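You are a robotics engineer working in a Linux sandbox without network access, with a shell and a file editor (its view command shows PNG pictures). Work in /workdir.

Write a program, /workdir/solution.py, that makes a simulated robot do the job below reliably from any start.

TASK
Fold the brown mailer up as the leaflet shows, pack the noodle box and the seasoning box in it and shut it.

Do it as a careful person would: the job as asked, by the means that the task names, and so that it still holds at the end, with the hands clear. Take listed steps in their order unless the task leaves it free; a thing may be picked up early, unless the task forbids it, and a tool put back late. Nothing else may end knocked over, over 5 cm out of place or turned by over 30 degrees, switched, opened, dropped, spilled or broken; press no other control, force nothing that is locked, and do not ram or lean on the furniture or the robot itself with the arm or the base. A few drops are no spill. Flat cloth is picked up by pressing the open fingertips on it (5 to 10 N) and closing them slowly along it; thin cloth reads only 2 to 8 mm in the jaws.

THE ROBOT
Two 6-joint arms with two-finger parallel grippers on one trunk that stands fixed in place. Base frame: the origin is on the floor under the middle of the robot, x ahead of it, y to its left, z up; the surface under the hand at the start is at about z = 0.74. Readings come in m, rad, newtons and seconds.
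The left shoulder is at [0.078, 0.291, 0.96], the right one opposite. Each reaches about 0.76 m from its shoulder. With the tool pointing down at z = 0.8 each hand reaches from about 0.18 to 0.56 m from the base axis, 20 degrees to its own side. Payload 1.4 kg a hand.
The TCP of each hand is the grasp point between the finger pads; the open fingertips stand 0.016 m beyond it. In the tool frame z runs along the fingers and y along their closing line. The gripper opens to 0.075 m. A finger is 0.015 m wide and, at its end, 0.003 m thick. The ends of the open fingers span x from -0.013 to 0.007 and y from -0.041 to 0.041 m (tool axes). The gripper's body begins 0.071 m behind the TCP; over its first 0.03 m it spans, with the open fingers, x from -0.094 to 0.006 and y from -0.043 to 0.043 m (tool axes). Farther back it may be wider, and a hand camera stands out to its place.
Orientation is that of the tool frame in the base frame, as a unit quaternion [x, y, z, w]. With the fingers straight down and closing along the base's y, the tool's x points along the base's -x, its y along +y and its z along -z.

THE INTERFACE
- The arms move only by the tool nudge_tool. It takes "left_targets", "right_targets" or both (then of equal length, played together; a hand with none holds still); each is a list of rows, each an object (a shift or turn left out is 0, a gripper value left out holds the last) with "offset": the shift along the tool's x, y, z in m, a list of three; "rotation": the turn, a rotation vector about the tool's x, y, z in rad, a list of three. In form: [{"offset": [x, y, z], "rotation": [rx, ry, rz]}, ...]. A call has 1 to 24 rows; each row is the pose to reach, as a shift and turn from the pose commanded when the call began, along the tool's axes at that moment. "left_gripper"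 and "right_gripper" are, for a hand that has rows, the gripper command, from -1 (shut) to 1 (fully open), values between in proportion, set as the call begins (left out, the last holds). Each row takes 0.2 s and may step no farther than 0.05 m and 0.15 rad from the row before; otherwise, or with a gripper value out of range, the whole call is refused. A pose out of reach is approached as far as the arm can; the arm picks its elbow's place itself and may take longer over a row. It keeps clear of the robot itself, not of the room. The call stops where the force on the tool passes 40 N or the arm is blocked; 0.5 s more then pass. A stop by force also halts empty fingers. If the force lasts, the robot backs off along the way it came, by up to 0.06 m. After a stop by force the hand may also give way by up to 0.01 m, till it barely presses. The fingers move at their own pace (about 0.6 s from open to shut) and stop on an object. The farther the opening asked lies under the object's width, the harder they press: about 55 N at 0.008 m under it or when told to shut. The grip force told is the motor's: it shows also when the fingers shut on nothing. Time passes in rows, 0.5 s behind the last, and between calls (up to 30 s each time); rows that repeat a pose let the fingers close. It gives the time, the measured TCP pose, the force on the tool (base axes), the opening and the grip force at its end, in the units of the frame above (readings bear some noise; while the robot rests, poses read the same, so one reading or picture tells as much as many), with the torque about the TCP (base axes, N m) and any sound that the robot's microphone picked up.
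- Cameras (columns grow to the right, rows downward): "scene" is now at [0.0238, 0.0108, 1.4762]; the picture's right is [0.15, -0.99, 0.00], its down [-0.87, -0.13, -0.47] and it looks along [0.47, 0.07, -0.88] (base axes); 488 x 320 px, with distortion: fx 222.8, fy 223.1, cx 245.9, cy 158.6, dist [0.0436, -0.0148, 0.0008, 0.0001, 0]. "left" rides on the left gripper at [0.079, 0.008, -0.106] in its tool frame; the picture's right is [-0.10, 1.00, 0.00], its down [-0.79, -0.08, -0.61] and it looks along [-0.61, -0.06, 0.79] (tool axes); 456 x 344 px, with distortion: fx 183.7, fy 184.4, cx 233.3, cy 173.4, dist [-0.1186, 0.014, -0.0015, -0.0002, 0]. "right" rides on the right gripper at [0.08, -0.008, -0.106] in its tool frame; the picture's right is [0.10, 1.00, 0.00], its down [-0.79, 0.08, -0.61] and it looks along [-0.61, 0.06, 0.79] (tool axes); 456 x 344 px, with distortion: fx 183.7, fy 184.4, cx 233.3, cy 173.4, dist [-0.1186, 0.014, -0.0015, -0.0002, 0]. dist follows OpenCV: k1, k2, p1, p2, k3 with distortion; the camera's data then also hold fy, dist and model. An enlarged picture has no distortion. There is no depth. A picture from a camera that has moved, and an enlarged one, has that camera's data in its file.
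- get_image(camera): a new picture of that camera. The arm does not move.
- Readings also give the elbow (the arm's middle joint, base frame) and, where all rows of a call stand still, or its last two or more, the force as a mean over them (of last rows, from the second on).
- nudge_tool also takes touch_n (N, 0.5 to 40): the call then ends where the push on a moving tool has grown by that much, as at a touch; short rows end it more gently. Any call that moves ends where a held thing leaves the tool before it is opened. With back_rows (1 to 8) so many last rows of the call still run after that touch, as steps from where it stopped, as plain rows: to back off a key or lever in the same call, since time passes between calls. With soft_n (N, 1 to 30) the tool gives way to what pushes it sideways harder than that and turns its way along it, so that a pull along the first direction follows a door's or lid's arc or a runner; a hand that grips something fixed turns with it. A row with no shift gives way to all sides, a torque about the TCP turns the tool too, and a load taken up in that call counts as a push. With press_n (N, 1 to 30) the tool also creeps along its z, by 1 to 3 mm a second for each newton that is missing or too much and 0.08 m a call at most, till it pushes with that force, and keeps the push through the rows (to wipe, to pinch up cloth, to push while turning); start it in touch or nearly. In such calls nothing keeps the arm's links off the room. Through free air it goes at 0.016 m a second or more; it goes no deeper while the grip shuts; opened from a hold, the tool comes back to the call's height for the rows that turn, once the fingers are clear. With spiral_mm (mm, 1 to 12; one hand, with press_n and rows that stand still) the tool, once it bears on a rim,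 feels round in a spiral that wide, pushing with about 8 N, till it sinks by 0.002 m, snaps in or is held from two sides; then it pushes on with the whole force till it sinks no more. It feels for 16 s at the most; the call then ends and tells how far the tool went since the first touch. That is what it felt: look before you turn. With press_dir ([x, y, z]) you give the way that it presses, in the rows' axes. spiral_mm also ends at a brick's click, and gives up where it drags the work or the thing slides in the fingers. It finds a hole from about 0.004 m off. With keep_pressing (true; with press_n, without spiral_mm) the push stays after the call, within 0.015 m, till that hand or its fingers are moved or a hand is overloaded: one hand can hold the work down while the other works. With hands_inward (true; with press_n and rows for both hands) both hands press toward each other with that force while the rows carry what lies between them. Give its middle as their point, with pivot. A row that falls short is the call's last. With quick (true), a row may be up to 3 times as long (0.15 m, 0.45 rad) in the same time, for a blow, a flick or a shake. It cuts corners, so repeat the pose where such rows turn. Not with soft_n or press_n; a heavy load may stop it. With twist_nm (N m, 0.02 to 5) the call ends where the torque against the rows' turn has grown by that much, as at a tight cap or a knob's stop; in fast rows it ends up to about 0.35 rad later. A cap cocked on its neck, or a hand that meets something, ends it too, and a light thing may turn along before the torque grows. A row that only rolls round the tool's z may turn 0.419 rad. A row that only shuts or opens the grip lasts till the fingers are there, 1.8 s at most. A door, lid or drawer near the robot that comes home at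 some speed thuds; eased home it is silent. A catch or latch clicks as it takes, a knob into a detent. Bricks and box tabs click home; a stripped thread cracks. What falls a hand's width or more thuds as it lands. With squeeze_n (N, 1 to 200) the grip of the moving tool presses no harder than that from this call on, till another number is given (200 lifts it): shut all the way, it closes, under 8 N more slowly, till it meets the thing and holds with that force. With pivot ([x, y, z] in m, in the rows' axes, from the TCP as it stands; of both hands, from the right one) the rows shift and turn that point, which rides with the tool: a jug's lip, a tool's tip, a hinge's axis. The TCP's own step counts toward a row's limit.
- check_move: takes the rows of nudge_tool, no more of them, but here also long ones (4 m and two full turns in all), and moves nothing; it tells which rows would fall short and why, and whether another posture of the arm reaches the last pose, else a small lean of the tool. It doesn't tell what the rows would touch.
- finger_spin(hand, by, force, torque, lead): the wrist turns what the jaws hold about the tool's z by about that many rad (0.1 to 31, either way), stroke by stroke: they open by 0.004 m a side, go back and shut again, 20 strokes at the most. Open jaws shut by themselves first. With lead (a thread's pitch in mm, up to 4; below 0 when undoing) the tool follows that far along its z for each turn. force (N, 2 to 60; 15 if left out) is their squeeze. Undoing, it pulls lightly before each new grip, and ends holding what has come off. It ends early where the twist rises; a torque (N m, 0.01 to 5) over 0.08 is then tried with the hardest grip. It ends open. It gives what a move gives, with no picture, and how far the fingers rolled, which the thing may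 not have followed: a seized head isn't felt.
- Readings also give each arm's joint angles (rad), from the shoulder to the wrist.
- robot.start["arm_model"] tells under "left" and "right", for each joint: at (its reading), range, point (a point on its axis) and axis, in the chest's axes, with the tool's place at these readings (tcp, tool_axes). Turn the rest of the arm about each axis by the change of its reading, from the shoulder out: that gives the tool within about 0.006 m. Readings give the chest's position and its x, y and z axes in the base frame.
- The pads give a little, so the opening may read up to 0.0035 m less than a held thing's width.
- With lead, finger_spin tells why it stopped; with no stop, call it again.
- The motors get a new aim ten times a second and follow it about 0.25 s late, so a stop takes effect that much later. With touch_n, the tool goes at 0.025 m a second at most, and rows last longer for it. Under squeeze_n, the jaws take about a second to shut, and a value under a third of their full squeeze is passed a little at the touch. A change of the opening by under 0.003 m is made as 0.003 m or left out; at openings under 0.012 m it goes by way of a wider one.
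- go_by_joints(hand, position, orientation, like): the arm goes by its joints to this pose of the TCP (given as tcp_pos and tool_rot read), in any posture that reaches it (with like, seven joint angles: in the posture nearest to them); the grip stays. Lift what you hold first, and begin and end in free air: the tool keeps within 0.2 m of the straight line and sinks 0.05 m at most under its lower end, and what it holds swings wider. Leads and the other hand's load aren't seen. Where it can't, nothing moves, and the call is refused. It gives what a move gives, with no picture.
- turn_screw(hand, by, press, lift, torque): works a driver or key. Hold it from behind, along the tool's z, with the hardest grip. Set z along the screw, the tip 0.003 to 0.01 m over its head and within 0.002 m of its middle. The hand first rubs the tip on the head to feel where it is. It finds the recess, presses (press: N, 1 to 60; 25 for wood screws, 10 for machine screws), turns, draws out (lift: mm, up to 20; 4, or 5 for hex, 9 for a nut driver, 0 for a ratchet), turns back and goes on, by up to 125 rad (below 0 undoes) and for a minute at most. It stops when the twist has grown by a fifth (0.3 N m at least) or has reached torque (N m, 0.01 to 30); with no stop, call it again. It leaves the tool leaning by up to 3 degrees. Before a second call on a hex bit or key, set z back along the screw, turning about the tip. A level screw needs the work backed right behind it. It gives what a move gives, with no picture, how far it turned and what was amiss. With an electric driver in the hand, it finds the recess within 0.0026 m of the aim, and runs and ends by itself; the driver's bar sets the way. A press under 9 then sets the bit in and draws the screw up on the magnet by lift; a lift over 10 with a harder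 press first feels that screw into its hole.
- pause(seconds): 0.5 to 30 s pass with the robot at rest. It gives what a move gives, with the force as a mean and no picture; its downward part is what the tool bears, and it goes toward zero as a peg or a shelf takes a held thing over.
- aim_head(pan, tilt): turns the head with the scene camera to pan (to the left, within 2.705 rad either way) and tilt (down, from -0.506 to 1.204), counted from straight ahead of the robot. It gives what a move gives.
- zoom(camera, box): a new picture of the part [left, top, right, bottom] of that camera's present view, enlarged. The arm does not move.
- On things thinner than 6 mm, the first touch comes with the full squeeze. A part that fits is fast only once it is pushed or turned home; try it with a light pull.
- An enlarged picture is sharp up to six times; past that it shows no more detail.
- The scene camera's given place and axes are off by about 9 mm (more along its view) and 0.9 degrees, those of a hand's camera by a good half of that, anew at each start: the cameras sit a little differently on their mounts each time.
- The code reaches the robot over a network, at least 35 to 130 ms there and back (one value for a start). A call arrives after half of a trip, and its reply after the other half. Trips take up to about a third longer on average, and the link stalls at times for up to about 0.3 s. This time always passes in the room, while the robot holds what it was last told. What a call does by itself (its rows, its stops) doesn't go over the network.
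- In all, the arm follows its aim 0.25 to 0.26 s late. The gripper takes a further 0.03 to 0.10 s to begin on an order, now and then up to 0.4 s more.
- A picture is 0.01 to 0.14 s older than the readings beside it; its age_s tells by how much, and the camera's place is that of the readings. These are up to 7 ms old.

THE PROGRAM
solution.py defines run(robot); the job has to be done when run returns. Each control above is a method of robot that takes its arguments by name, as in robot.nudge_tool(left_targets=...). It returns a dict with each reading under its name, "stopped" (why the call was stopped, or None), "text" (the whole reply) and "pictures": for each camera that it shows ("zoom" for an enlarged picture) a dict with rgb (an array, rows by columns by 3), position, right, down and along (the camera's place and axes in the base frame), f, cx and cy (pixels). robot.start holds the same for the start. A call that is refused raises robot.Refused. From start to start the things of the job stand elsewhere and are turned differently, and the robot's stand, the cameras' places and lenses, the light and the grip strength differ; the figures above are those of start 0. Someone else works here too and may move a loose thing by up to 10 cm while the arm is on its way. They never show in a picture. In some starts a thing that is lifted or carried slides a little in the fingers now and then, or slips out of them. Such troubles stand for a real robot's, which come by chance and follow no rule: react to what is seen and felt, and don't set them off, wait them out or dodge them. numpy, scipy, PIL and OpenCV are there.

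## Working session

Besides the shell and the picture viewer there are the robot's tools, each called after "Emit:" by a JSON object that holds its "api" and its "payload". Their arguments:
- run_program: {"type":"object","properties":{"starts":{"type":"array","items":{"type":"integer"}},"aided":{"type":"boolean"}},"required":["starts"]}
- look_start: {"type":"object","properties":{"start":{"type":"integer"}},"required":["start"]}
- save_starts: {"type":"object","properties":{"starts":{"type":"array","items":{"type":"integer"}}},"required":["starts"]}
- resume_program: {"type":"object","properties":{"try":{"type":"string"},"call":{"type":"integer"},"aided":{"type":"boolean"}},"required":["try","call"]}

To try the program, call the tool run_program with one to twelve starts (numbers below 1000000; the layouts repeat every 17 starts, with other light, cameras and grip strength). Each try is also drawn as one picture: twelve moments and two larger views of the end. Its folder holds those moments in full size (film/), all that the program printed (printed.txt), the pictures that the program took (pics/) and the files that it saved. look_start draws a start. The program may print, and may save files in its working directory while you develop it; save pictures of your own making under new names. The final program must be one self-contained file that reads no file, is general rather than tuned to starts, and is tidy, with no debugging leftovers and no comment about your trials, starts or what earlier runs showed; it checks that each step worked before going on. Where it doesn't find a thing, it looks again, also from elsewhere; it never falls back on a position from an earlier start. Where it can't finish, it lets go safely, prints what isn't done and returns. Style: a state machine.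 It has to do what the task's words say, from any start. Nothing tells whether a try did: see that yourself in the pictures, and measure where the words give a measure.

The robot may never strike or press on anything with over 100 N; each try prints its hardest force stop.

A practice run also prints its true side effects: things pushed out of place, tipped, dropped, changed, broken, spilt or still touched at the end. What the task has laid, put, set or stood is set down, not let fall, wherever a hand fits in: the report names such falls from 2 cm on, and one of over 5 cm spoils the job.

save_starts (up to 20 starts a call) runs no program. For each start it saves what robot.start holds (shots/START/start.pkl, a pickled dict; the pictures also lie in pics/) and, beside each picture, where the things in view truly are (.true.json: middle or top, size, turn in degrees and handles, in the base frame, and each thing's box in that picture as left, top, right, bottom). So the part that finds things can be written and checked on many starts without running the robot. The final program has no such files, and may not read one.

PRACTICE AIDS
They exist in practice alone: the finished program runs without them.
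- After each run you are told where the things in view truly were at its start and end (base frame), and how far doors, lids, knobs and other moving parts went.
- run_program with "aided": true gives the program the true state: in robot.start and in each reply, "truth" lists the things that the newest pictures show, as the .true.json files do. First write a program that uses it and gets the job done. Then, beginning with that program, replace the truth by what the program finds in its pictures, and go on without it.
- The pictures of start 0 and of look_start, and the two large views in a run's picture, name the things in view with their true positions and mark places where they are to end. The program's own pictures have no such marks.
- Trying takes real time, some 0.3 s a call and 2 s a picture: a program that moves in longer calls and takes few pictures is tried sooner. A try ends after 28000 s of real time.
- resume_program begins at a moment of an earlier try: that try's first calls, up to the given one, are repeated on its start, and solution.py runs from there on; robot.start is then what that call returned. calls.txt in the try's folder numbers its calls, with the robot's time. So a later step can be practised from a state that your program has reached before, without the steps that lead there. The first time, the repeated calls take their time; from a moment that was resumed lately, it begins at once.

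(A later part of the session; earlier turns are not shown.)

```bash
cd /workdir; cat src/j_fold.py src/k_steps.py
```

```text
# ---------------------------------------------------------------- folding

FINGER_END = np.array(block((-9, 6), (-3, 3), (0,)), float)
PEEL_WIDTH = 30.0


def set_angle(folded):
    """The angle to which a crease springs back after it has been held at this fold."""
    return 0.64 * folded - 7


def attitude(azimuth, lean, camera, side=1):
    """A hand that leans from the vertical to point toward an azimuth, with its camera toward another.

    The azimuths count from the mailer's x axis, or from its mirror image if `side` is -1.
    """
    pointing = vec(side * cos(azimuth) * sin(lean), sin(azimuth) * sin(lean), -cos(lean))
    return hand((0, 0, 0), pointing, vec(side * cos(camera), sin(camera), 0))


def schedule(side, *keys):
    """The attitude for each angle of a crease, from keys (angle, azimuth, lean, camera)."""
    angles, *columns = zip(*keys)
    return lambda angle: attitude(*(np.interp(angle, angles, c) for c in columns), side)


def ramp(*keys):
    """The function that runs straight through these keys (argument, value)."""
    return lambda x: np.interp(x, *zip(*keys))


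def touching(point, direction, turned):
    """Pose of a shut hand whose fingers' end meets a face at this point, going in this direction."""
    R = pose(R=turned[:3, :3])
    return pose(point - direction * (apply(R, FINGER_END) @ direction).max()) @ R


class Folder(Mover):

    def arm_toward(self, direction):
        """The arm on the side to which this direction of the mailer's frame points."""
        return self.left if (self.mailer.frame[:3, :3] @ direction)[1] > 0 else self.right

    def hold_down(self, arm, spot, turned, force):
        """Pins the mailer with shut fingertips on a spot that lies flat on the table."""
        pinning = touching(vec(*spot, CARD), -EZ, turned)
        self.approach(arm, self.mailer.frame @ pinning @ shift(z=-45), 0)
        self.holder, T = arm, self.mailer.frame @ pinning
        self.move({arm: [T @ shift(z=-8), T, arm.pushing(shift(z=-2) @ T, -force * EZ)]}, step=10, rest=1)
        say(self, arm, tag="hold")
        if abs(arm.pose[2, 3] - T[2, 3]) > 7 or arm.push[2] > -force / 2:
            raise Trouble("the %s hand does not bear on the card" % arm.name)

    def pinch(self, arm, grasp, opening=26.0):
        """Takes an upright panel between the fingers; `grasp` is the hand's pose in the mailer's frame."""
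        self.approach(arm, self.mailer.frame @ grasp @ shift(z=-55), opening)
        self.holder, T = arm, self.mailer.frame @ grasp
        self.move({arm: [T @ shift(z=-45), T]}, step=15, rest=1)
        self.grip({arm: 0}, squeeze_n=200)
        say(self, arm, tag="pinch %.1f" % arm.width)
        if not 1 < arm.width < 7:
            raise Trouble("the %s hand has not got hold of the wall" % arm.name)

    def let_go(self, arm):
        """Lifts fingertips off the card that they pin."""
        T = shift(z=14) @ arm.pose
        self.move({arm: [arm.pose, T]}, step=7, rest=1)
        self.move({arm: [T @ shift(z=-45)]})
        say(self, arm, tag="let go")

    def slip_under(self, arm, T, outward):
        """Brings shut fingertips down beside a raised edge and slides them to the pose T under it, off the table."""
        T = shift(z=max(0, TABLE + 8 - T[2, 3])) @ T
        self.travel(arm, pose(32 * outward + 25 * EZ) @ T, 0)
        self.move({arm: [pose(30 * outward + 4 * EZ) @ T]}, step=12, rest=1)
        say(self, arm, tag="beside %.1f" % (T[2, 3] - TABLE + 4))
        sunk = np.clip(T[2, 3] + 4 - arm.pose[2, 3], 0, 8)
        self.move({arm: [pose(22 * outward + sunk * EZ) @ T, pose(sunk * EZ) @ T]}, step=8)
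        say(self, arm, tag="under")

    def peel(self, arm, edge, inward, length, force, camera):
        """Bends a flat panel up by the friction of a finger that presses on its free edge.

        `inward` is the azimuth from the edge to the crease, `force` what it takes to break the crease.
        """
        frame = self.mailer.frame
        turned, edge = pose(R=frame[:3, :3]) @ attitude(inward, 4, camera), apply(frame, (*edge, 0))
        inward = frame[:3, :3] @ vec(cos(inward), sin(inward), 0)
        radial = 2.7 * force

        def finger_at(along, height):
            return pose(edge + (along + PEEL_WIDTH / 2) * inward + (height + 1) * EZ) @ turned

        self.travel(arm, finger_at(-14, 35), PEEL_WIDTH)
        self.move({arm: [finger_at(-14, 8), arm.pushing(finger_at(-14, -3), -5 * EZ),
                         arm.pushing(finger_at(-2, -3), (radial + 1) * inward - 4 * EZ)]},
                  step=8, rest=1, squeeze_n=200)
        say(self, arm, tag="edge")
        way = []
        for a in range(5, 61, 5):
            across = force * min(1, a / 20)
            push = (radial * cos(a) + across * sin(a)) * inward + (across * cos(a) - radial * sin(a)) * EZ
            way.append(arm.pushing(finger_at(length * (1 - cos(a)) - 2, length * sin(a)), push))
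        self.move({arm: way}, step=9, rest=1)
        say(self, arm, tag="peeled")
        top = length * sin(60)
        self.move({arm: [finger_at(length / 2, top + 2), finger_at(-12, top + 8), finger_at(-20, top + 28)]}, step=12)

    def bearing(self, angles, panel, spot, turned):
        """Pose of a shut hand that bears on a spot of a panel's outer face when the mailer is folded so."""
        frame = self.mailer.changed(angles).frames()[panel]
        return touching(apply(frame, (*spot, 0)), frame[:3, 2], self.mailer.frame @ turned), frame[:3, 2]

    def bend(self, arm, hinge, spot, turned, start, goal, seconds=10.0, effort=None, give=None):
        """Pushes a panel round its crease, lets the fold set and leaves the panel as it springs back.

        At each angle, `turned` gives the hand's attitude, `effort` its force and `give` how the parent panel yields.
        """
        effort = effort or ramp((start, 0), (start + 30, 2))

        def at(angle):
            angles = {hinge: angle, **({PANELS[hinge].parent: give(angle)} if give else {})}
            return self.bearing(angles, hinge, spot, turned(angle))

        brisk = min(goal, 130)
        stages = [np.linspace(start, brisk, int((brisk - start) / 9) + 2)]
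        stages += [[angle] for angle in np.linspace(brisk, goal, int(np.ceil((goal - brisk) / 4)) + 1)[1:]]
        for angles in stages:
            self.move({arm: [arm.pushing(at(a)[0], effort(a) * at(a)[1]) for a in angles]}, step=12, rest=1)
        T, normal = at(goal)
        for _ in range(3):
            short = (T[:3, 3] - arm.pose[:3, 3]) @ normal
            say(self, arm, tag="bend %s %.0f short %.1f" % (hinge, goal, short))
            if short < 1.0 or arm.push @ normal > 18:
                break
            self.move({arm: [pose(min(short, 4) * normal) @ arm.aim]}, rest=1)
        self.read(self.robot.pause(seconds=seconds))
        say(self, arm, tag="held")
        self.move({arm: [at(a)[0] for a in np.linspace(goal, set_angle(goal) - 16, 7)]}, step=15)
        self.mailer = self.mailer.changed({hinge: set_angle(goal)})
        if hinge in ("front", "back"):
            self.mailer = self.mailer.changed({(hinge + " ear", side): -16 for side in (1, -1)})


# ---------------------------------------------------------------- the leaflet's steps

SIDE_CREASES = "outer", "top", "inner"


def side_angles(side, outer, upper):
    """A side wall's creases, with the fold `upper` shared by the two along its top."""
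    return {("outer", side): outer, ("top", side): upper / 2, ("inner", side): upper / 2}


def side_guesses(side):
    return [side_angles(side, *guess) for guess in ((0, 0), (30, 0), (50, 0), (50, 40), (50, 100), (90, 180))]


class Builder(Folder):

    @property
    def far(self):
        """The end of the mailer's x axis that points away from the robot, while its lid lies to a side."""
        return 1 if self.mailer.frame[0, 0] > 0 else -1

    def lift_edge(self, hinge, side, spot, edge, length):
        """Bends the tuck flap or the front wall a little, so that a finger gets under it."""
        for force in (5.3, 6.3, 7.3):
            self.slide_blank((50, 8))
            if self.mailer.angles[hinge] > 13:
                return
            holder, worker = self.arm_toward(-side * EY), self.arm_toward(side * EY)
            self.hold_down(holder, spot, attitude(90 * side, 45, 180, self.far), 20)
            self.peel(worker, edge, -90 * side, length, force, 90 + 90 * self.far)
            self.let_go(holder)
            self.mailer = self.mailer.changed({hinge: 24})
            self.park()
            self.look_at_crease(hinge, 40)
        if self.mailer.angles[hinge] <= 13:
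            raise Trouble("the %s edge does not come up" % hinge)

    def lift_edges(self):
        self.lift_edge("flap", 1, (0, 195), (0, 293.6), 56.6)
        self.lift_edge("front", -1, (30 * self.far, 0), (30 * self.far, -121), 62)

    def raise_back(self, worker):
        """Raises the back wall half way, with a finger under the tuck flap."""
        start, flap = self.mailer.angles["back"], self.mailer.angles["flap"]

        def under_flap(back, lid, flap):
            angles = {"back": back, "lid": lid, "flap": flap}
            return self.bearing(angles, "flap", (0, 275), attitude(270, 55, 180, self.far))

        self.slip_under(worker, under_flap(start, 0, flap - 6)[0], self.mailer.frame[:3, 1])
        way = [under_flap(a, 12 * min(1, (a - start) / 24), flap + 5 * min(1, (a - start) / 24))
               for a in (start + 4, start + 8, *np.linspace(start + 12, 104, 13))]
        self.move({worker: [worker.pushing(T, normal) for T, normal in way]}, step=20, rest=1)
        say(self, worker, tag="raise")
        self.read(self.robot.pause(seconds=5))
        self.move({worker: [under_flap(a, lid, flap)[0] for a, lid in ((92, 9), (80, 5), (68, 2), (56, 0), (44, 0))]},
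                  step=25)
        self.mailer = self.mailer.changed({"back": 54})
        if self.look_at_crease("back") < 40:
            raise Trouble("the back wall does not come up")

    def fold_back(self):
        self.slide_blank((50, 8))
        holder, worker = self.arm_toward(-EY), self.arm_toward(EY)
        self.hold_down(holder, (0, -32), attitude(90, 58, 180, self.far), 15)
        if self.mailer.angles["back"] < 40:
            self.raise_back(worker)
        outward, start = self.mailer.frame[:3, 1], self.mailer.angles["back"] - 10
        turned = schedule(self.far, (95, 270, 65, 180), (140, 270, 35, 180))
        T = self.bearing({"back": start}, "back", (0, 108), turned(start))[0]
        self.travel(worker, pose(80 * outward + 5 * EZ) @ T, 0, keep=8)
        self.bend(worker, "back", (0, 108), turned, start, 150 + 3 * self.failures, 25,
                  ramp((50, 0), (80, 3), (134, 4), (146, 10)))
        self.move({worker: [pose(60 * outward + 10 * EZ) @ worker.pose]})
        self.let_go(holder)
        self.park()
        if self.look_at_crease("back") < 80 - 2 * self.failures:
            raise Trouble("the back wall springs back")

    def fold_front(self):
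        self.slide_blank((50, 8))
        holder, worker = self.arm_toward(EY), self.arm_toward(-EY)
        self.hold_down(holder, (-24 * self.far, 25), attitude(28, 28, 180, self.far), 15)
        outward, spot = -self.mailer.frame[:3, 1], (-24 * self.far, -106)
        turned = schedule(self.far, (40, 90, 55, 180), (100, 90, 60, 180))
        start = self.mailer.angles["front"]
        self.slip_under(worker, self.bearing({"front": start - 6}, "front", spot, turned(start))[0], outward)
        self.bend(worker, "front", spot, turned, start + 4, 156 + 2 * self.failures, 25,
                  ramp((25, 0), (45, 3), (134, 3), (146, 10)))
        self.move({worker: [pose(40 * outward + 40 * EZ) @ worker.pose]})
        self.let_go(holder)
        self.park()
        if self.look_at_crease("front") < 82 - 2 * self.failures:
            raise Trouble("the front wall springs back")

    def front_grasp(self, x, lean, side):
        """A hand that pinches the front wall and leans toward this end of it."""
        wall = inverse(self.mailer.frame) @ self.mailer.frames()["front"]
        return pose(apply(wall, (x * side, -98, CARD / 2))) @ attitude(180, lean, 0, side)

    def face_front(self):
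        """Takes the mailer by its front wall to where this faces the robot, unless it stands there."""
        goal = placed(np.clip(self.far_limit - 235, 355, 380), 0, -90)
        for _ in range(4):
            self.look_at_mailer()
            if (vec(*apart(self.mailer.frame, goal)) < (20, 6)).all():
                return
            way = line(self.mailer.frame, goal)
            holds = [(self.right if side > 0 else self.left, self.front_grasp(x, lean, side))
                     for x, lean in ((35, 20), (26, 47), (0, 5)) for side in (-self.far, self.far)]
            holds = [(arm, grasp) for arm, grasp in holds if arm.margin([T @ grasp for T in way]) > 0.05
                     and self.can_reach(arm, [way[0] @ grasp @ shift(z=-z) for z in (0, 55)], 26, self.room(arm, ["front"]))]
            if not holds:
                raise Trouble("no hand can turn the mailer")
            arm, grasp = holds[0]
            self.pinch(arm, grasp)
            self.move({arm: [T @ grasp for T in line(self.mailer.frame, goal)]}, step=20, swing=5, rest=2)
            self.mailer = self.mailer.changed(frame=goal)
            if self.fit_mailer(spread=LYING * 2):
                self.move({arm: [goal @ inverse(self.mailer.frame) @ arm.aim]}, step=8, swing=3, rest=2)
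                self.mailer = self.mailer.changed(frame=goal)
            say(self, arm, tag="turned")
            self.let_loose()
        raise Trouble("the mailer does not come round")

    def hold_front(self, side, force):
        """The hand that does not work on this side pinches the front wall and presses the mailer on the table."""
        self.face_front()
        holder, grasp = self.arm_toward(-side * EX), self.front_grasp(26, 47, -side)
        self.pinch(holder, grasp)
        self.move({holder: [holder.pushing(self.mailer.frame @ grasp, -force * EZ)]}, step=4, rest=1)

    def let_loose(self):
        """The holding hand lets go of the front wall."""
        holder = self.holder
        self.move({holder: [holder.pose]})
        self.grip({holder: 26})
        self.move({holder: [holder.aim @ shift(z=-55)]}, step=20)
        self.park(holder)

    def fold_ear(self, arm, hinge, spot, turned, give=None):
        """Folds an ear over, further each time, until it stays square to its wall."""
        rest = self.look_at_crease(hinge)
        for goal in (156, 161, 166):
            if rest >= 85:
                return
            T = self.bearing({hinge: rest - 14}, hinge, spot, turned(rest - 14))[0]
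            self.travel(arm, T @ shift(z=-40), 0, keep=8)
            self.bend(arm, hinge, spot, turned, rest - 14, goal, give=give)
            self.move({arm: [arm.pose @ shift(z=-60)]})
            rest = self.look_at_crease(hinge)
        if rest < 85:
            raise Trouble("the %s springs back" % hinge[0])

    def right_back(self, side):
        """Brings the back wall upright again, by a push on a wing of the lid."""
        worker, turned = self.arm_toward(side * EX), attitude(172, 55, 0, side)
        start = self.mailer.angles["back"] - 9
        way = [self.bearing({"back": a}, ("wing", side), (125 * side, 190), turned)[0] for a in np.linspace(start, 93, 6)]
        self.travel(worker, way[0] @ shift(z=-50), 0, keep=10)
        self.move({worker: way}, step=15, rest=2)
        say(self, worker, tag="upright")
        self.move({worker: way[-2:1:-1] + [way[2] @ shift(z=-60)]}, step=12)
        self.mailer = self.mailer.changed({"back": 84})

    def set_ears(self, side):
        """Makes the ears of a side stand square, and the back wall upright."""
        worker, back = self.arm_toward(side * EX), self.mailer.angles["back"]
        give = None if self.locked else ramp((100, back), (147, min(back, 76)))
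        self.fold_ear(worker, ("back ear", side), (134 * side, 83),
                      schedule(side, (20, 193, 49, 285), (145, 110, 47, 250)), give)
        self.fold_ear(worker, ("front ear", side), (137 * side, -83), schedule(side, (20, 163, 40, 217), (145, 188, 38, 195)))
        if self.mailer.angles["back"] < 85 and not self.locked:
            self.right_back(side)

    def fold_ears(self, side):
        self.hold_front(side, 14)
        self.set_ears(side)
        self.park(self.arm_toward(side * EX))
        self.let_loose()

    def raise_side(self, side):
        """Tilts the mailer so that a finger gets under a side flap, and folds this up."""
        worker, holder = self.arm_toward(side * EX), self.holder
        grasp, turned = self.front_grasp(26, 47, -side), attitude(180, 55, 270, side)
        frame = self.mailer.frame
        outward = side * frame[:3, 0]

        def under(angle, radius):
            return self.bearing({("outer", side): angle}, ("outer", side), (side * (SIDE_X + radius), -35), turned)

        self.travel(worker, pose(40 * outward + 30 * EZ) @ under(0, 125)[0], 0)
        self.move({holder: [frame @ turn(EY, -7 * side, (-SIDE_X * side, 0, 0)) @ grasp]}, step=5, swing=2, rest=1)
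        say(self, holder, tag="tilted")
        self.slip_under(worker, under(0, 112)[0], outward)
        self.move({holder: [holder.pushing(frame @ grasp, -12 * EZ)], worker: [under(12, 114)[0]]}, step=6, swing=2, rest=1)
        way = [under(*key) for key in ((22, 114), (32, 112), (42, 108), (50, 95), (56, 75), (60, 52))]
        self.move({worker: [worker.pushing(T, 1.5 * normal) for T, normal in way]}, step=14)
        say(self, worker, tag="raised")
        self.bend(worker, ("outer", side), (side * (SIDE_X + 52), -35), lambda angle: turned, 66, 96, 6)
        self.move({worker: [pose(70 * outward + 10 * EZ) @ worker.pose]})
        self.park(worker)
        self.look_at_mailer(side_guesses(side))
        if self.mailer.angles["outer", side] < 35:
            raise Trouble("the side wall does not come up")

    def astride(self, side, angles, depth, tilt, width=None):
        """An open hand with one fingertip on the inner wall, `depth` from its crease, and the other outside.

        Gives its pose, the way the fingertip pushes and the opening at which the other one meets the outer wall.
        """
        turned = turn(EY, side * tilt) @ attitude(90, 40 - tilt / 5, 270)
        angles = {(name, side): a for name, a in zip(SIDE_CREASES, angles)}
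        T, normal = self.bearing(angles, ("inner", side), (side * (INNER_X + depth), -5), turned)
        if width is None:
            width = (SIDE_X + CARD / 2 - side * (inverse(self.mailer.frame) @ T)[0, 3]) / cos(tilt) - 2
        across = T[:3, 1] * np.sign(side * T[:3, 1] @ self.mailer.frame[:3, 0])
        return pose((width / 2 + 2) * across) @ T, normal, width

    def roll_side(self, side):
        worker = self.arm_toward(side * EX)
        outward = side * self.mailer.frame[:3, 0]
        opening = self.astride(side, (90, 90, 0), 18, 55)[2]

        def opened(outer, top, force):
            T, normal, _ = self.astride(side, (outer, top, 0), 18, 55, opening)
            return worker.pushing(T, force * normal - 5 * (top / 90) ** 2 * outward)

        start = self.mailer.angles["outer", side] - 5
        self.travel(worker, pose(35 * outward) @ opened(start, 0, 0), opening, keep=8)
        self.move({worker: [opened(a, 0, 1) for a in np.linspace(start, 90, 5)]}, step=12)
        for tops in ((8, 20, 35), (50, 65), (80, 92)):
            self.move({worker: [opened(90, top, 7) for top in tops]}, step=6, rest=1)
            say(self, worker, tag="top %d" % tops[-1])
        for top, inner, depth, tilt, down in ((95, 15, 22, 45, 6), (95, 30, 28, 28, 5), (95, 46, 35, 10, 3), (95, 60, 42, 0, 1)):
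            T, _, width = self.astride(side, (90, top, inner), depth, tilt)
            self.move({worker: [worker.pushing(T, -5 * outward - down * EZ)]}, {worker: width}, swing=5, rest=1, squeeze_n=25)
            say(self, worker, tag="close %d" % width)
        home = 0
        for tilt in (0,) + (8, -2) * 7:
            at = shift(side * (SIDE_X + CARD / 2 - worker.width / 2), -5, 24)
            T = self.mailer.frame @ at @ turn(EY, side * tilt) @ attitude(90, 40, 270)
            self.move({worker: [worker.pushing(T, -3 * outward - 3 * EZ)]}, {worker: 0}, swing=4, rest=1, squeeze_n=25)
            say(self, worker, tag="rock %d" % tilt)
            home += worker.width < 10.3
            if home == 2:
                break
        self.move({worker: [worker.pose]})
        self.grip({worker: worker.width + 20})
        self.move({worker: [shift(z=75) @ worker.aim]}, step=20)
        self.mailer = self.mailer.changed(side_angles(side, 90, 180))
        self.park(worker)
        self.look_at_mailer(side_guesses(side))
        say(self, worker, tag="rolled")
        if self.mailer.angles["outer", side] < 78:
            raise Trouble("the inner wall does not stay down")

    def seat_side(self, side):
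        """Presses on the rolled wall's top, so that its tabs go home."""
        worker = self.arm_toward(side * EX)
        T = self.mailer.frame @ touching(vec(92 * side, 0, 67), -EZ, attitude(90, 30, 0, side))
        self.travel(worker, shift(z=25) @ T, 0, keep=10)
        self.move({worker: [shift(z=6) @ T, T]}, step=8, rest=1)
        for force in (10, 22):
            self.move({worker: [worker.pushing(shift(z=-1) @ T, -force * EZ)]}, rest=2)
            say(self, worker, tag="seat %d %s" % (force, worker.force))
        self.let_go(worker)
        self.park(worker)

    def fold_side(self, side):
        """Makes a double side wall round the ears."""
        self.hold_front(side, 12)
        clicks = self.clicks
        if self.mailer.angles["outer", side] < 35:
            self.set_ears(side)
            self.raise_side(side)
        if self.mailer.angles["outer", side] < 78:
            self.roll_side(side)
        self.seat_side(side)
        self.let_loose()
        self.look_at_mailer(side_guesses(side))
        if self.mailer.angles["outer", side] < 78 or (self.clicks == clicks and not self.failures):
            raise Trouble("the side wall's tabs have not gone home")
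        square = {(name, side): 90.0 for name in SIDE_CREASES + ("front ear", "back ear")}
        self.mailer = self.mailer.changed(square)
        self.locked |= set(square)
```

```bash
cd /workdir; cat src/l_shut.py src/m_job.py
```

```text
# ---------------------------------------------------------------- packing and shutting

TUCK_X = -40.0
LID_GUESSES = [{"lid": lid, "flap": flap} for lid, flap in ((0, 30), (0, 60), (25, 65), (50, 65), (70, 105), (88, 65), (88, 92))]


class Packer(Builder):

    def packed_box(self, name, level):
        """The box as it is seen inside the mailer, lying this high, or None."""
        picture = self.scene(apply(self.mailer.frame, block((-90, 90), (-58, 58), (0, 50))))
        box = find_box(name, picture, self.white, TABLE + level)
        log("packed", box and (inverse(self.mailer.frame) @ box.frame)[:3, 3], box and yaw_of(box.frame), self.robot.tstr())
        if box and (abs(apply(inverse(self.mailer.frame), box.frame[:3, 3])[:2]) < (SIDE_X, WALL_Y)).all():
            return box
        return None

    def pack(self, name):
        """Sets a box into the mailer: the noodle box on the base, the seasoning box on the noodle box."""
        self.face_front()
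        spot = vec(0, 13, CARD)
        if name == "seasoning box":
            spot = apply(inverse(self.mailer.frame) @ self.boxes["noodle box"].frame, BOX_SIZES["noodle box"][2] * EZ)
        if not self.failures or not self.packed_box(name, spot[2]):
            self.clear_box(name, mailer_points(self.mailer)[::4])
            self.put_in(self.boxes[name], spot)
            self.look_at_mailer()
        box = self.packed_box(name, spot[2])
        if box is None:
            raise Trouble("the %s is not to be seen in the mailer" % name)
        self.boxes[name] = box

    def put_in(self, box, spot):
        arm, grasp = self.arm_for(box), self.grasps(box)[0]
        tipped = turn(EX, 14, (0, -box.size[1] / 2, 0))

        def over(height):
            return self.mailer.frame @ shift(*spot[:2], height) @ tipped @ hand(grasp[:3, 3], -EZ, -arm.side * EX)

        self.take_box(arm, box, grasp)
        self.move({arm: [shift(z=25) @ box.frame @ grasp]}, step=15)
        self.approach(arm, shift(x=-15) @ over(85), None, keep=12)
        lead = self.steer(arm, [(over(76), 0 * EZ)], step=15)
        lead = self.steer(arm, [(over(spot[2] + 8), 0 * EZ)], lead, step=15)
        self.move({arm: [pose(lead) @ over(spot[2] - 3)]}, step=4, rest=1)
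        say(self, arm, tag="down")
        arm.load = []
        self.grip({arm: box.size[1] + 4})
        self.grip({arm: box.size[1] + 12})
        self.move({arm: [over(spot[2]) @ shift(z=-25), over(spot[2] + 10) @ shift(z=-60)]}, step=15)
        self.park(arm)

    def fold_wing(self, side):
        """One finger pushes a wing round while the other gets behind the lid; then the jaws close on both."""
        worker, hinge = self.arm_toward(side * EX), ("wing", side)
        self.hold_front(side, 14)
        give = ramp((-14, 0), (15, 9), (90, 0))

        def at(angle, width):
            T, normal = self.bearing({hinge: angle, "lid": give(angle)}, hinge, (side * (WING_X + 32), 160), attitude(174, 69, 354, side))
            return pose((width / 2 + 1.5) * self.mailer.frame[:3, 1]) @ T, normal * np.interp(angle, (0, 30, 100, 125), (0, 3, 3, 0))

        rest, goal = self.look_at_crease(hinge), 152
        for _ in range(3):
            if rest >= 86:
                break
            self.travel(worker, at(rest - 14, 52)[0] @ shift(z=-40), 52, keep=8)
            lead = self.steer(worker, [at(a, 52) for a in np.linspace(rest - 14, 103, 12)], step=12)
            say(self, worker, tag="round")
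            for angle in (113, 125, 138, goal):
                width = 32 * sin(angle) + CARD + max(0, 130 - angle) / 2
                lead = self.steer(worker, [at(angle, width)], lead, widths={worker: width}, step=6, squeeze_n=25)
                say(self, worker, tag="wing %d w%.0f" % (angle, width))
            self.read(self.robot.pause(seconds=10))
            say(self, worker, tag="held")
            self.move({worker: [at(120, 52)[0], at(100, 52)[0], at(75, 52)[0], at(75, 52)[0] @ shift(z=-50)]}, {worker: 52}, step=12)
            self.mailer = self.mailer.changed({hinge: set_angle(goal)})
            rest = self.look_at_crease(hinge)
            goal += min(90 - rest, 8)
        self.park(worker)
        self.let_loose()
        if self.look_at_crease(hinge) < 84:
            raise Trouble("the wing springs back")

    def on_flap_edge(self, lid, flap):
        """A nearly level hand that lies with a finger's flank on the tuck flap's edge, and the force that it takes."""
        frames = self.mailer.changed({"lid": lid, "flap": flap}).frames()
        R = pose(R=self.mailer.frame[:3, :3]) @ attitude(92, 76, 2)
        up = R[:3, 1] * np.sign(R[2, 1])
        at = apply(frames["flap"], (TUCK_X, 293.6, CARD / 2)) + 14 * R[:3, 2] + (4.5 + max(0, lid + flap - 100) / 4) * up
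        return pose(at) @ R, -frames["lid"][:3, 1] * np.clip(flap - self.mailer.angles["flap"], 0, 25) / (7 * sin(flap))

    def over_lid(self, lean):
        """A hand that closes across the lid's front edge, with its fingers' lowest corners at 0, and the way it opens."""
        aslant = np.interp(lean, (10, 40), (30, 15))
        T = pose(R=self.mailer.frame[:3, :3]) @ turn(EX, lean) @ shift(z=6 * sin(aslant)) @ attitude(180, aslant, 0)
        return T, self.mailer.frame[:3, :3] @ vec(0, cos(lean), sin(lean))

    def astride_lid(self, lid, flap, lean, width=None):
        """An open hand with a fingertip on the tuck flap, the force that it takes and the opening that meets the lid."""
        frames = self.mailer.changed({"lid": lid, "flap": flap}).frames()
        T, across = self.over_lid(lean)
        tip, normal = apply(frames["flap"], (TUCK_X, FLAP_Y + 36, 0)), frames["lid"][:3, 2]
        force = frames["flap"][:3, 2] * 4 * np.clip((flap - self.mailer.angles["flap"]) / 45, 0, 1)
        if width is None:
            width = (apply(frames["lid"], (0, FLAP_Y, 0)) - tip) @ normal / (across @ normal)
            force = force + 3 * normal
        return pose(tip + width / 2 * across) @ T, force, width

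    def block_back(self):
        """The left fingertips stand on the table behind the back wall, so that the mailer cannot slide off."""
        arm = self.left
        behind = touching(vec(TUCK_X, WALL_Y + CARD / 2, 3), -EY, attitude(195, 49, 275, -1))
        self.approach(arm, self.mailer.frame @ shift(0, 22, 35) @ behind, 0)
        self.holder, T, back = arm, self.mailer.frame @ behind, self.mailer.frame[:3, 1]
        lead = self.steer(arm, [(pose(12 * back + 8 * EZ) @ T, 0 * EZ), (pose(5 * EZ - back) @ T, -back)], step=10)
        self.move({arm: [pose(lead) @ arm.pushing(pose(-back - EZ) @ T, -10 * EZ - back)]}, step=5, rest=1)
        say(self, arm, tag="block")
        self.look_at_mailer()

    def fold_flap(self):
        """Presses on the tuck flap's edge, so that it folds while the lid stays up."""
        arm, lid, flap = self.right, self.mailer.angles["lid"], self.mailer.angles["flap"]
        T = self.on_flap_edge(lid, flap)[0]
        self.travel(arm, shift(z=25) @ T, 0, keep=12)
        lead = self.steer(arm, [(shift(z=7) @ T, 0 * EZ)], step=8)
        for flaps in np.linspace(flap, 106, 9).reshape(3, 3):
            lead = self.steer(arm, [self.on_flap_edge(lid + (f - flap) / 10, f) for f in flaps], lead, step=8)
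            say(self, arm, tag="flap %d lead %s" % (flaps[-1], lead.round()))
        self.read(self.robot.pause(seconds=5))
        self.move({arm: [self.on_flap_edge(lid + 4, f)[0] for f in (85, 70, 55, 40)] + [shift(z=30) @ T]}, step=12)
        self.mailer = self.mailer.changed({"flap": 58})
        self.park(arm)
        if self.look_at_crease("flap") < 48:
            raise Trouble("the tuck flap springs back")

    def on_lid(self, lid, lean, width):
        """A hand of this opening whose upper fingertip bears on the lid near its front, and the force that it takes."""
        frame = self.mailer.changed({"lid": lid}).frames()["lid"]
        T, across = self.over_lid(lean)
        return pose(apply(frame, (TUCK_X, FLAP_Y - 28, 0)) - width / 2 * across) @ T, 4 * frame[:3, 2]

    def tuck(self):
        """Astride the lid's front edge, the right hand leads the flap in behind the front wall and presses the lid home."""
        arm, lid, flap = self.right, self.mailer.angles["lid"], self.mailer.angles["flap"]
        T = self.astride_lid(lid, flap, 8, 60)[0]
        self.travel(arm, shift(z=30) @ T, 60, keep=10)
        lead = self.steer(arm, [(shift(z=8) @ T, 0 * EZ)], step=8)
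        way = [self.astride_lid(lid + (f - flap) / 7, f, 6, 60)[:2] for f in np.linspace(flap, 106, 5)]
        lead = self.steer(arm, way, lead, step=8)
        say(self, arm, tag="down lead %s" % lead.round())
        for keys in (((14, 110, 4),), ((22, 112, 9), (30, 113, 15)), ((40, 114, 23), (50, 115, 31)), ((59, 115, 38), (68, 114, 42))):
            way = [self.astride_lid(*key) for key in keys]
            lead = self.steer(arm, [key[:2] for key in way], lead, widths={arm: way[-1][2]}, step=6, swing=4, squeeze_n=25)
            say(self, arm, tag="tuck %s w%.0f lead %s" % (keys[-1][:2], way[-1][2], lead.round()))
        for lid, lean, width in ((69, 26, 43), (72, 16, 54), (80, 16, 54), (89, 16, 54)):
            lead = self.steer(arm, [self.on_lid(lid, lean, width)], lead, widths={arm: width}, step=5, swing=4)
            say(self, arm, tag="lid %d" % lid)
        T = self.on_lid(90, 16, 54)[0]
        self.move({arm: [pose(lead) @ arm.pushing(T, -10 * EZ)]}, rest=1)
        self.read(self.robot.pause(seconds=20))
        say(self, arm, tag="pressed")
        self.move({arm: [T, shift(z=20) @ T]}, step=5)
        self.move({arm: [shift(z=70) @ T]})
        self.mailer = self.mailer.changed({"lid": 88, "flap": 92})

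    def shut(self):
        self.face_front()
        self.block_back()
        if self.mailer.angles["flap"] < 48:
            self.fold_flap()
        self.tuck()
        self.let_go(self.left)
        self.look_at_mailer(LID_GUESSES)
        self.park()
        self.read(self.robot.pause(seconds=20))
        self.look_at_mailer(LID_GUESSES)
        if self.mailer.angles["lid"] < 80 or self.mailer.angles["flap"] < 80:
            raise Trouble("the lid does not stay shut")


# ---------------------------------------------------------------- the state machine

class Job(Packer):

    def find_things(self):
        self.move({arm: [shift(z=max(1, 930 - arm.pose[2, 3])) @ arm.pose] for arm in self.arms})
        self.park()
        self.search_mailer(Mailer(np.eye(4)))
        self.survey()
        for name in BOX_SIZES:
            self.look_at_box(name)

    def back_out(self, arm):
        """Frees a hand from whatever it touches; a box that it still holds goes back to where it was taken."""
        if arm.load and arm.width > 15:
            self.travel(arm, shift(z=20) @ arm.taken_at, keep=10)
            return self.set_down(arm, arm.taken_at)
        arm.load = []
        if arm.pose[2, 3] > TABLE + 280 or abs(arm.aimed - PARKED).max() < 0.05:
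            return
        self.sweep(arm, [arm.joints])
        if arm.width > 1.5:
            self.grip({arm: arm.width + 22})
        for upward in (0.2, 1.0, 5.0):
            T = pose(60 * unit(upward * EZ - arm.pose[:3, 2])) @ arm.pose
            if self.can_reach(arm, [T], arm.width, Room([], self.far_limit)):
                return self.move({arm: [T]}, step=12)

    def recover(self, guesses):
        """Lets go, the holding hand last, and looks at the mailer before and after the arms are parked."""
        steps = [lambda arm=arm: self.back_out(arm) for arm in sorted(self.arms, key=lambda arm: arm is self.holder)]
        if self.mailer:
            steps += [lambda: self.look_at_mailer(guesses), self.park, lambda: self.look_at_mailer(guesses)]
        for step in steps:
            try:
                step()
            except (Trouble, self.robot.Refused) as trouble:
                print("While letting go:", trouble)


class State:
    """A step of the job, the state that follows it, and how the creases may stand if it breaks off."""

    def __init__(self, step, following, *guesses):
        self.step, self.following, self.guesses = step, following, sum(guesses, [])


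def ear_guesses(side):
    return crease_guesses(("back ear", side)) + crease_guesses(("front ear", side))


STATES = {
    "find the things": State(Job.find_things, "calibrate the cameras"),
    "calibrate the cameras": State(lambda job: job.learn_errors(5), "make room"),
    "make room": State(Job.make_room, "slide the blank"),
    "slide the blank": State(Job.slide_blank, "calibrate the arms"),
    "calibrate the arms": State(lambda job: job.learn_errors(9), "lift the edges"),
    "lift the edges": State(Job.lift_edges, "fold the back wall", crease_guesses("flap", 40), crease_guesses("front", 40)),
    "fold the back wall": State(Job.fold_back, "fold the front wall", crease_guesses("back")),
    "fold the front wall": State(Job.fold_front, "fold the right ears", crease_guesses("front")),
    "fold the right ears": State(lambda job: job.fold_ears(1), "fold the left ears", ear_guesses(1)),
    "fold the left ears": State(lambda job: job.fold_ears(-1), "fold the right side", ear_guesses(-1)),
    "fold the right side": State(lambda job: job.fold_side(1), "fold the left side", side_guesses(1)),
    "fold the left side": State(lambda job: job.fold_side(-1), "pack the noodle box", side_guesses(-1)),
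    "pack the noodle box": State(lambda job: job.pack("noodle box"), "pack the seasoning box"),
    "pack the seasoning box": State(lambda job: job.pack("seasoning box"), "fold the right wing"),
    "fold the right wing": State(lambda job: job.fold_wing(1), "fold the left wing", crease_guesses(("wing", 1))),
    "fold the left wing": State(lambda job: job.fold_wing(-1), "shut the lid", crease_guesses(("wing", -1))),
    "shut the lid": State(Job.shut, None, LID_GUESSES),
}
MOST_FAILURES = 4


def run(robot):
    job, name = Job(robot), "find the things"
    while name:
        checkpoint(job, name)
        state = STATES[name]
        try:
            state.step(job)
            name, job.failures = state.following, 0
        except (Trouble, robot.Refused) as trouble:
            print("Trouble in '%s': %s" % (name, trouble))
            job.failures += 1
            job.recover(state.guesses)
            if job.failures == MOST_FAILURES:
                print("Not done:", ", ".join(list(STATES)[list(STATES).index(name):]))
                return
    print("The mailer is folded, packed and shut.")
```

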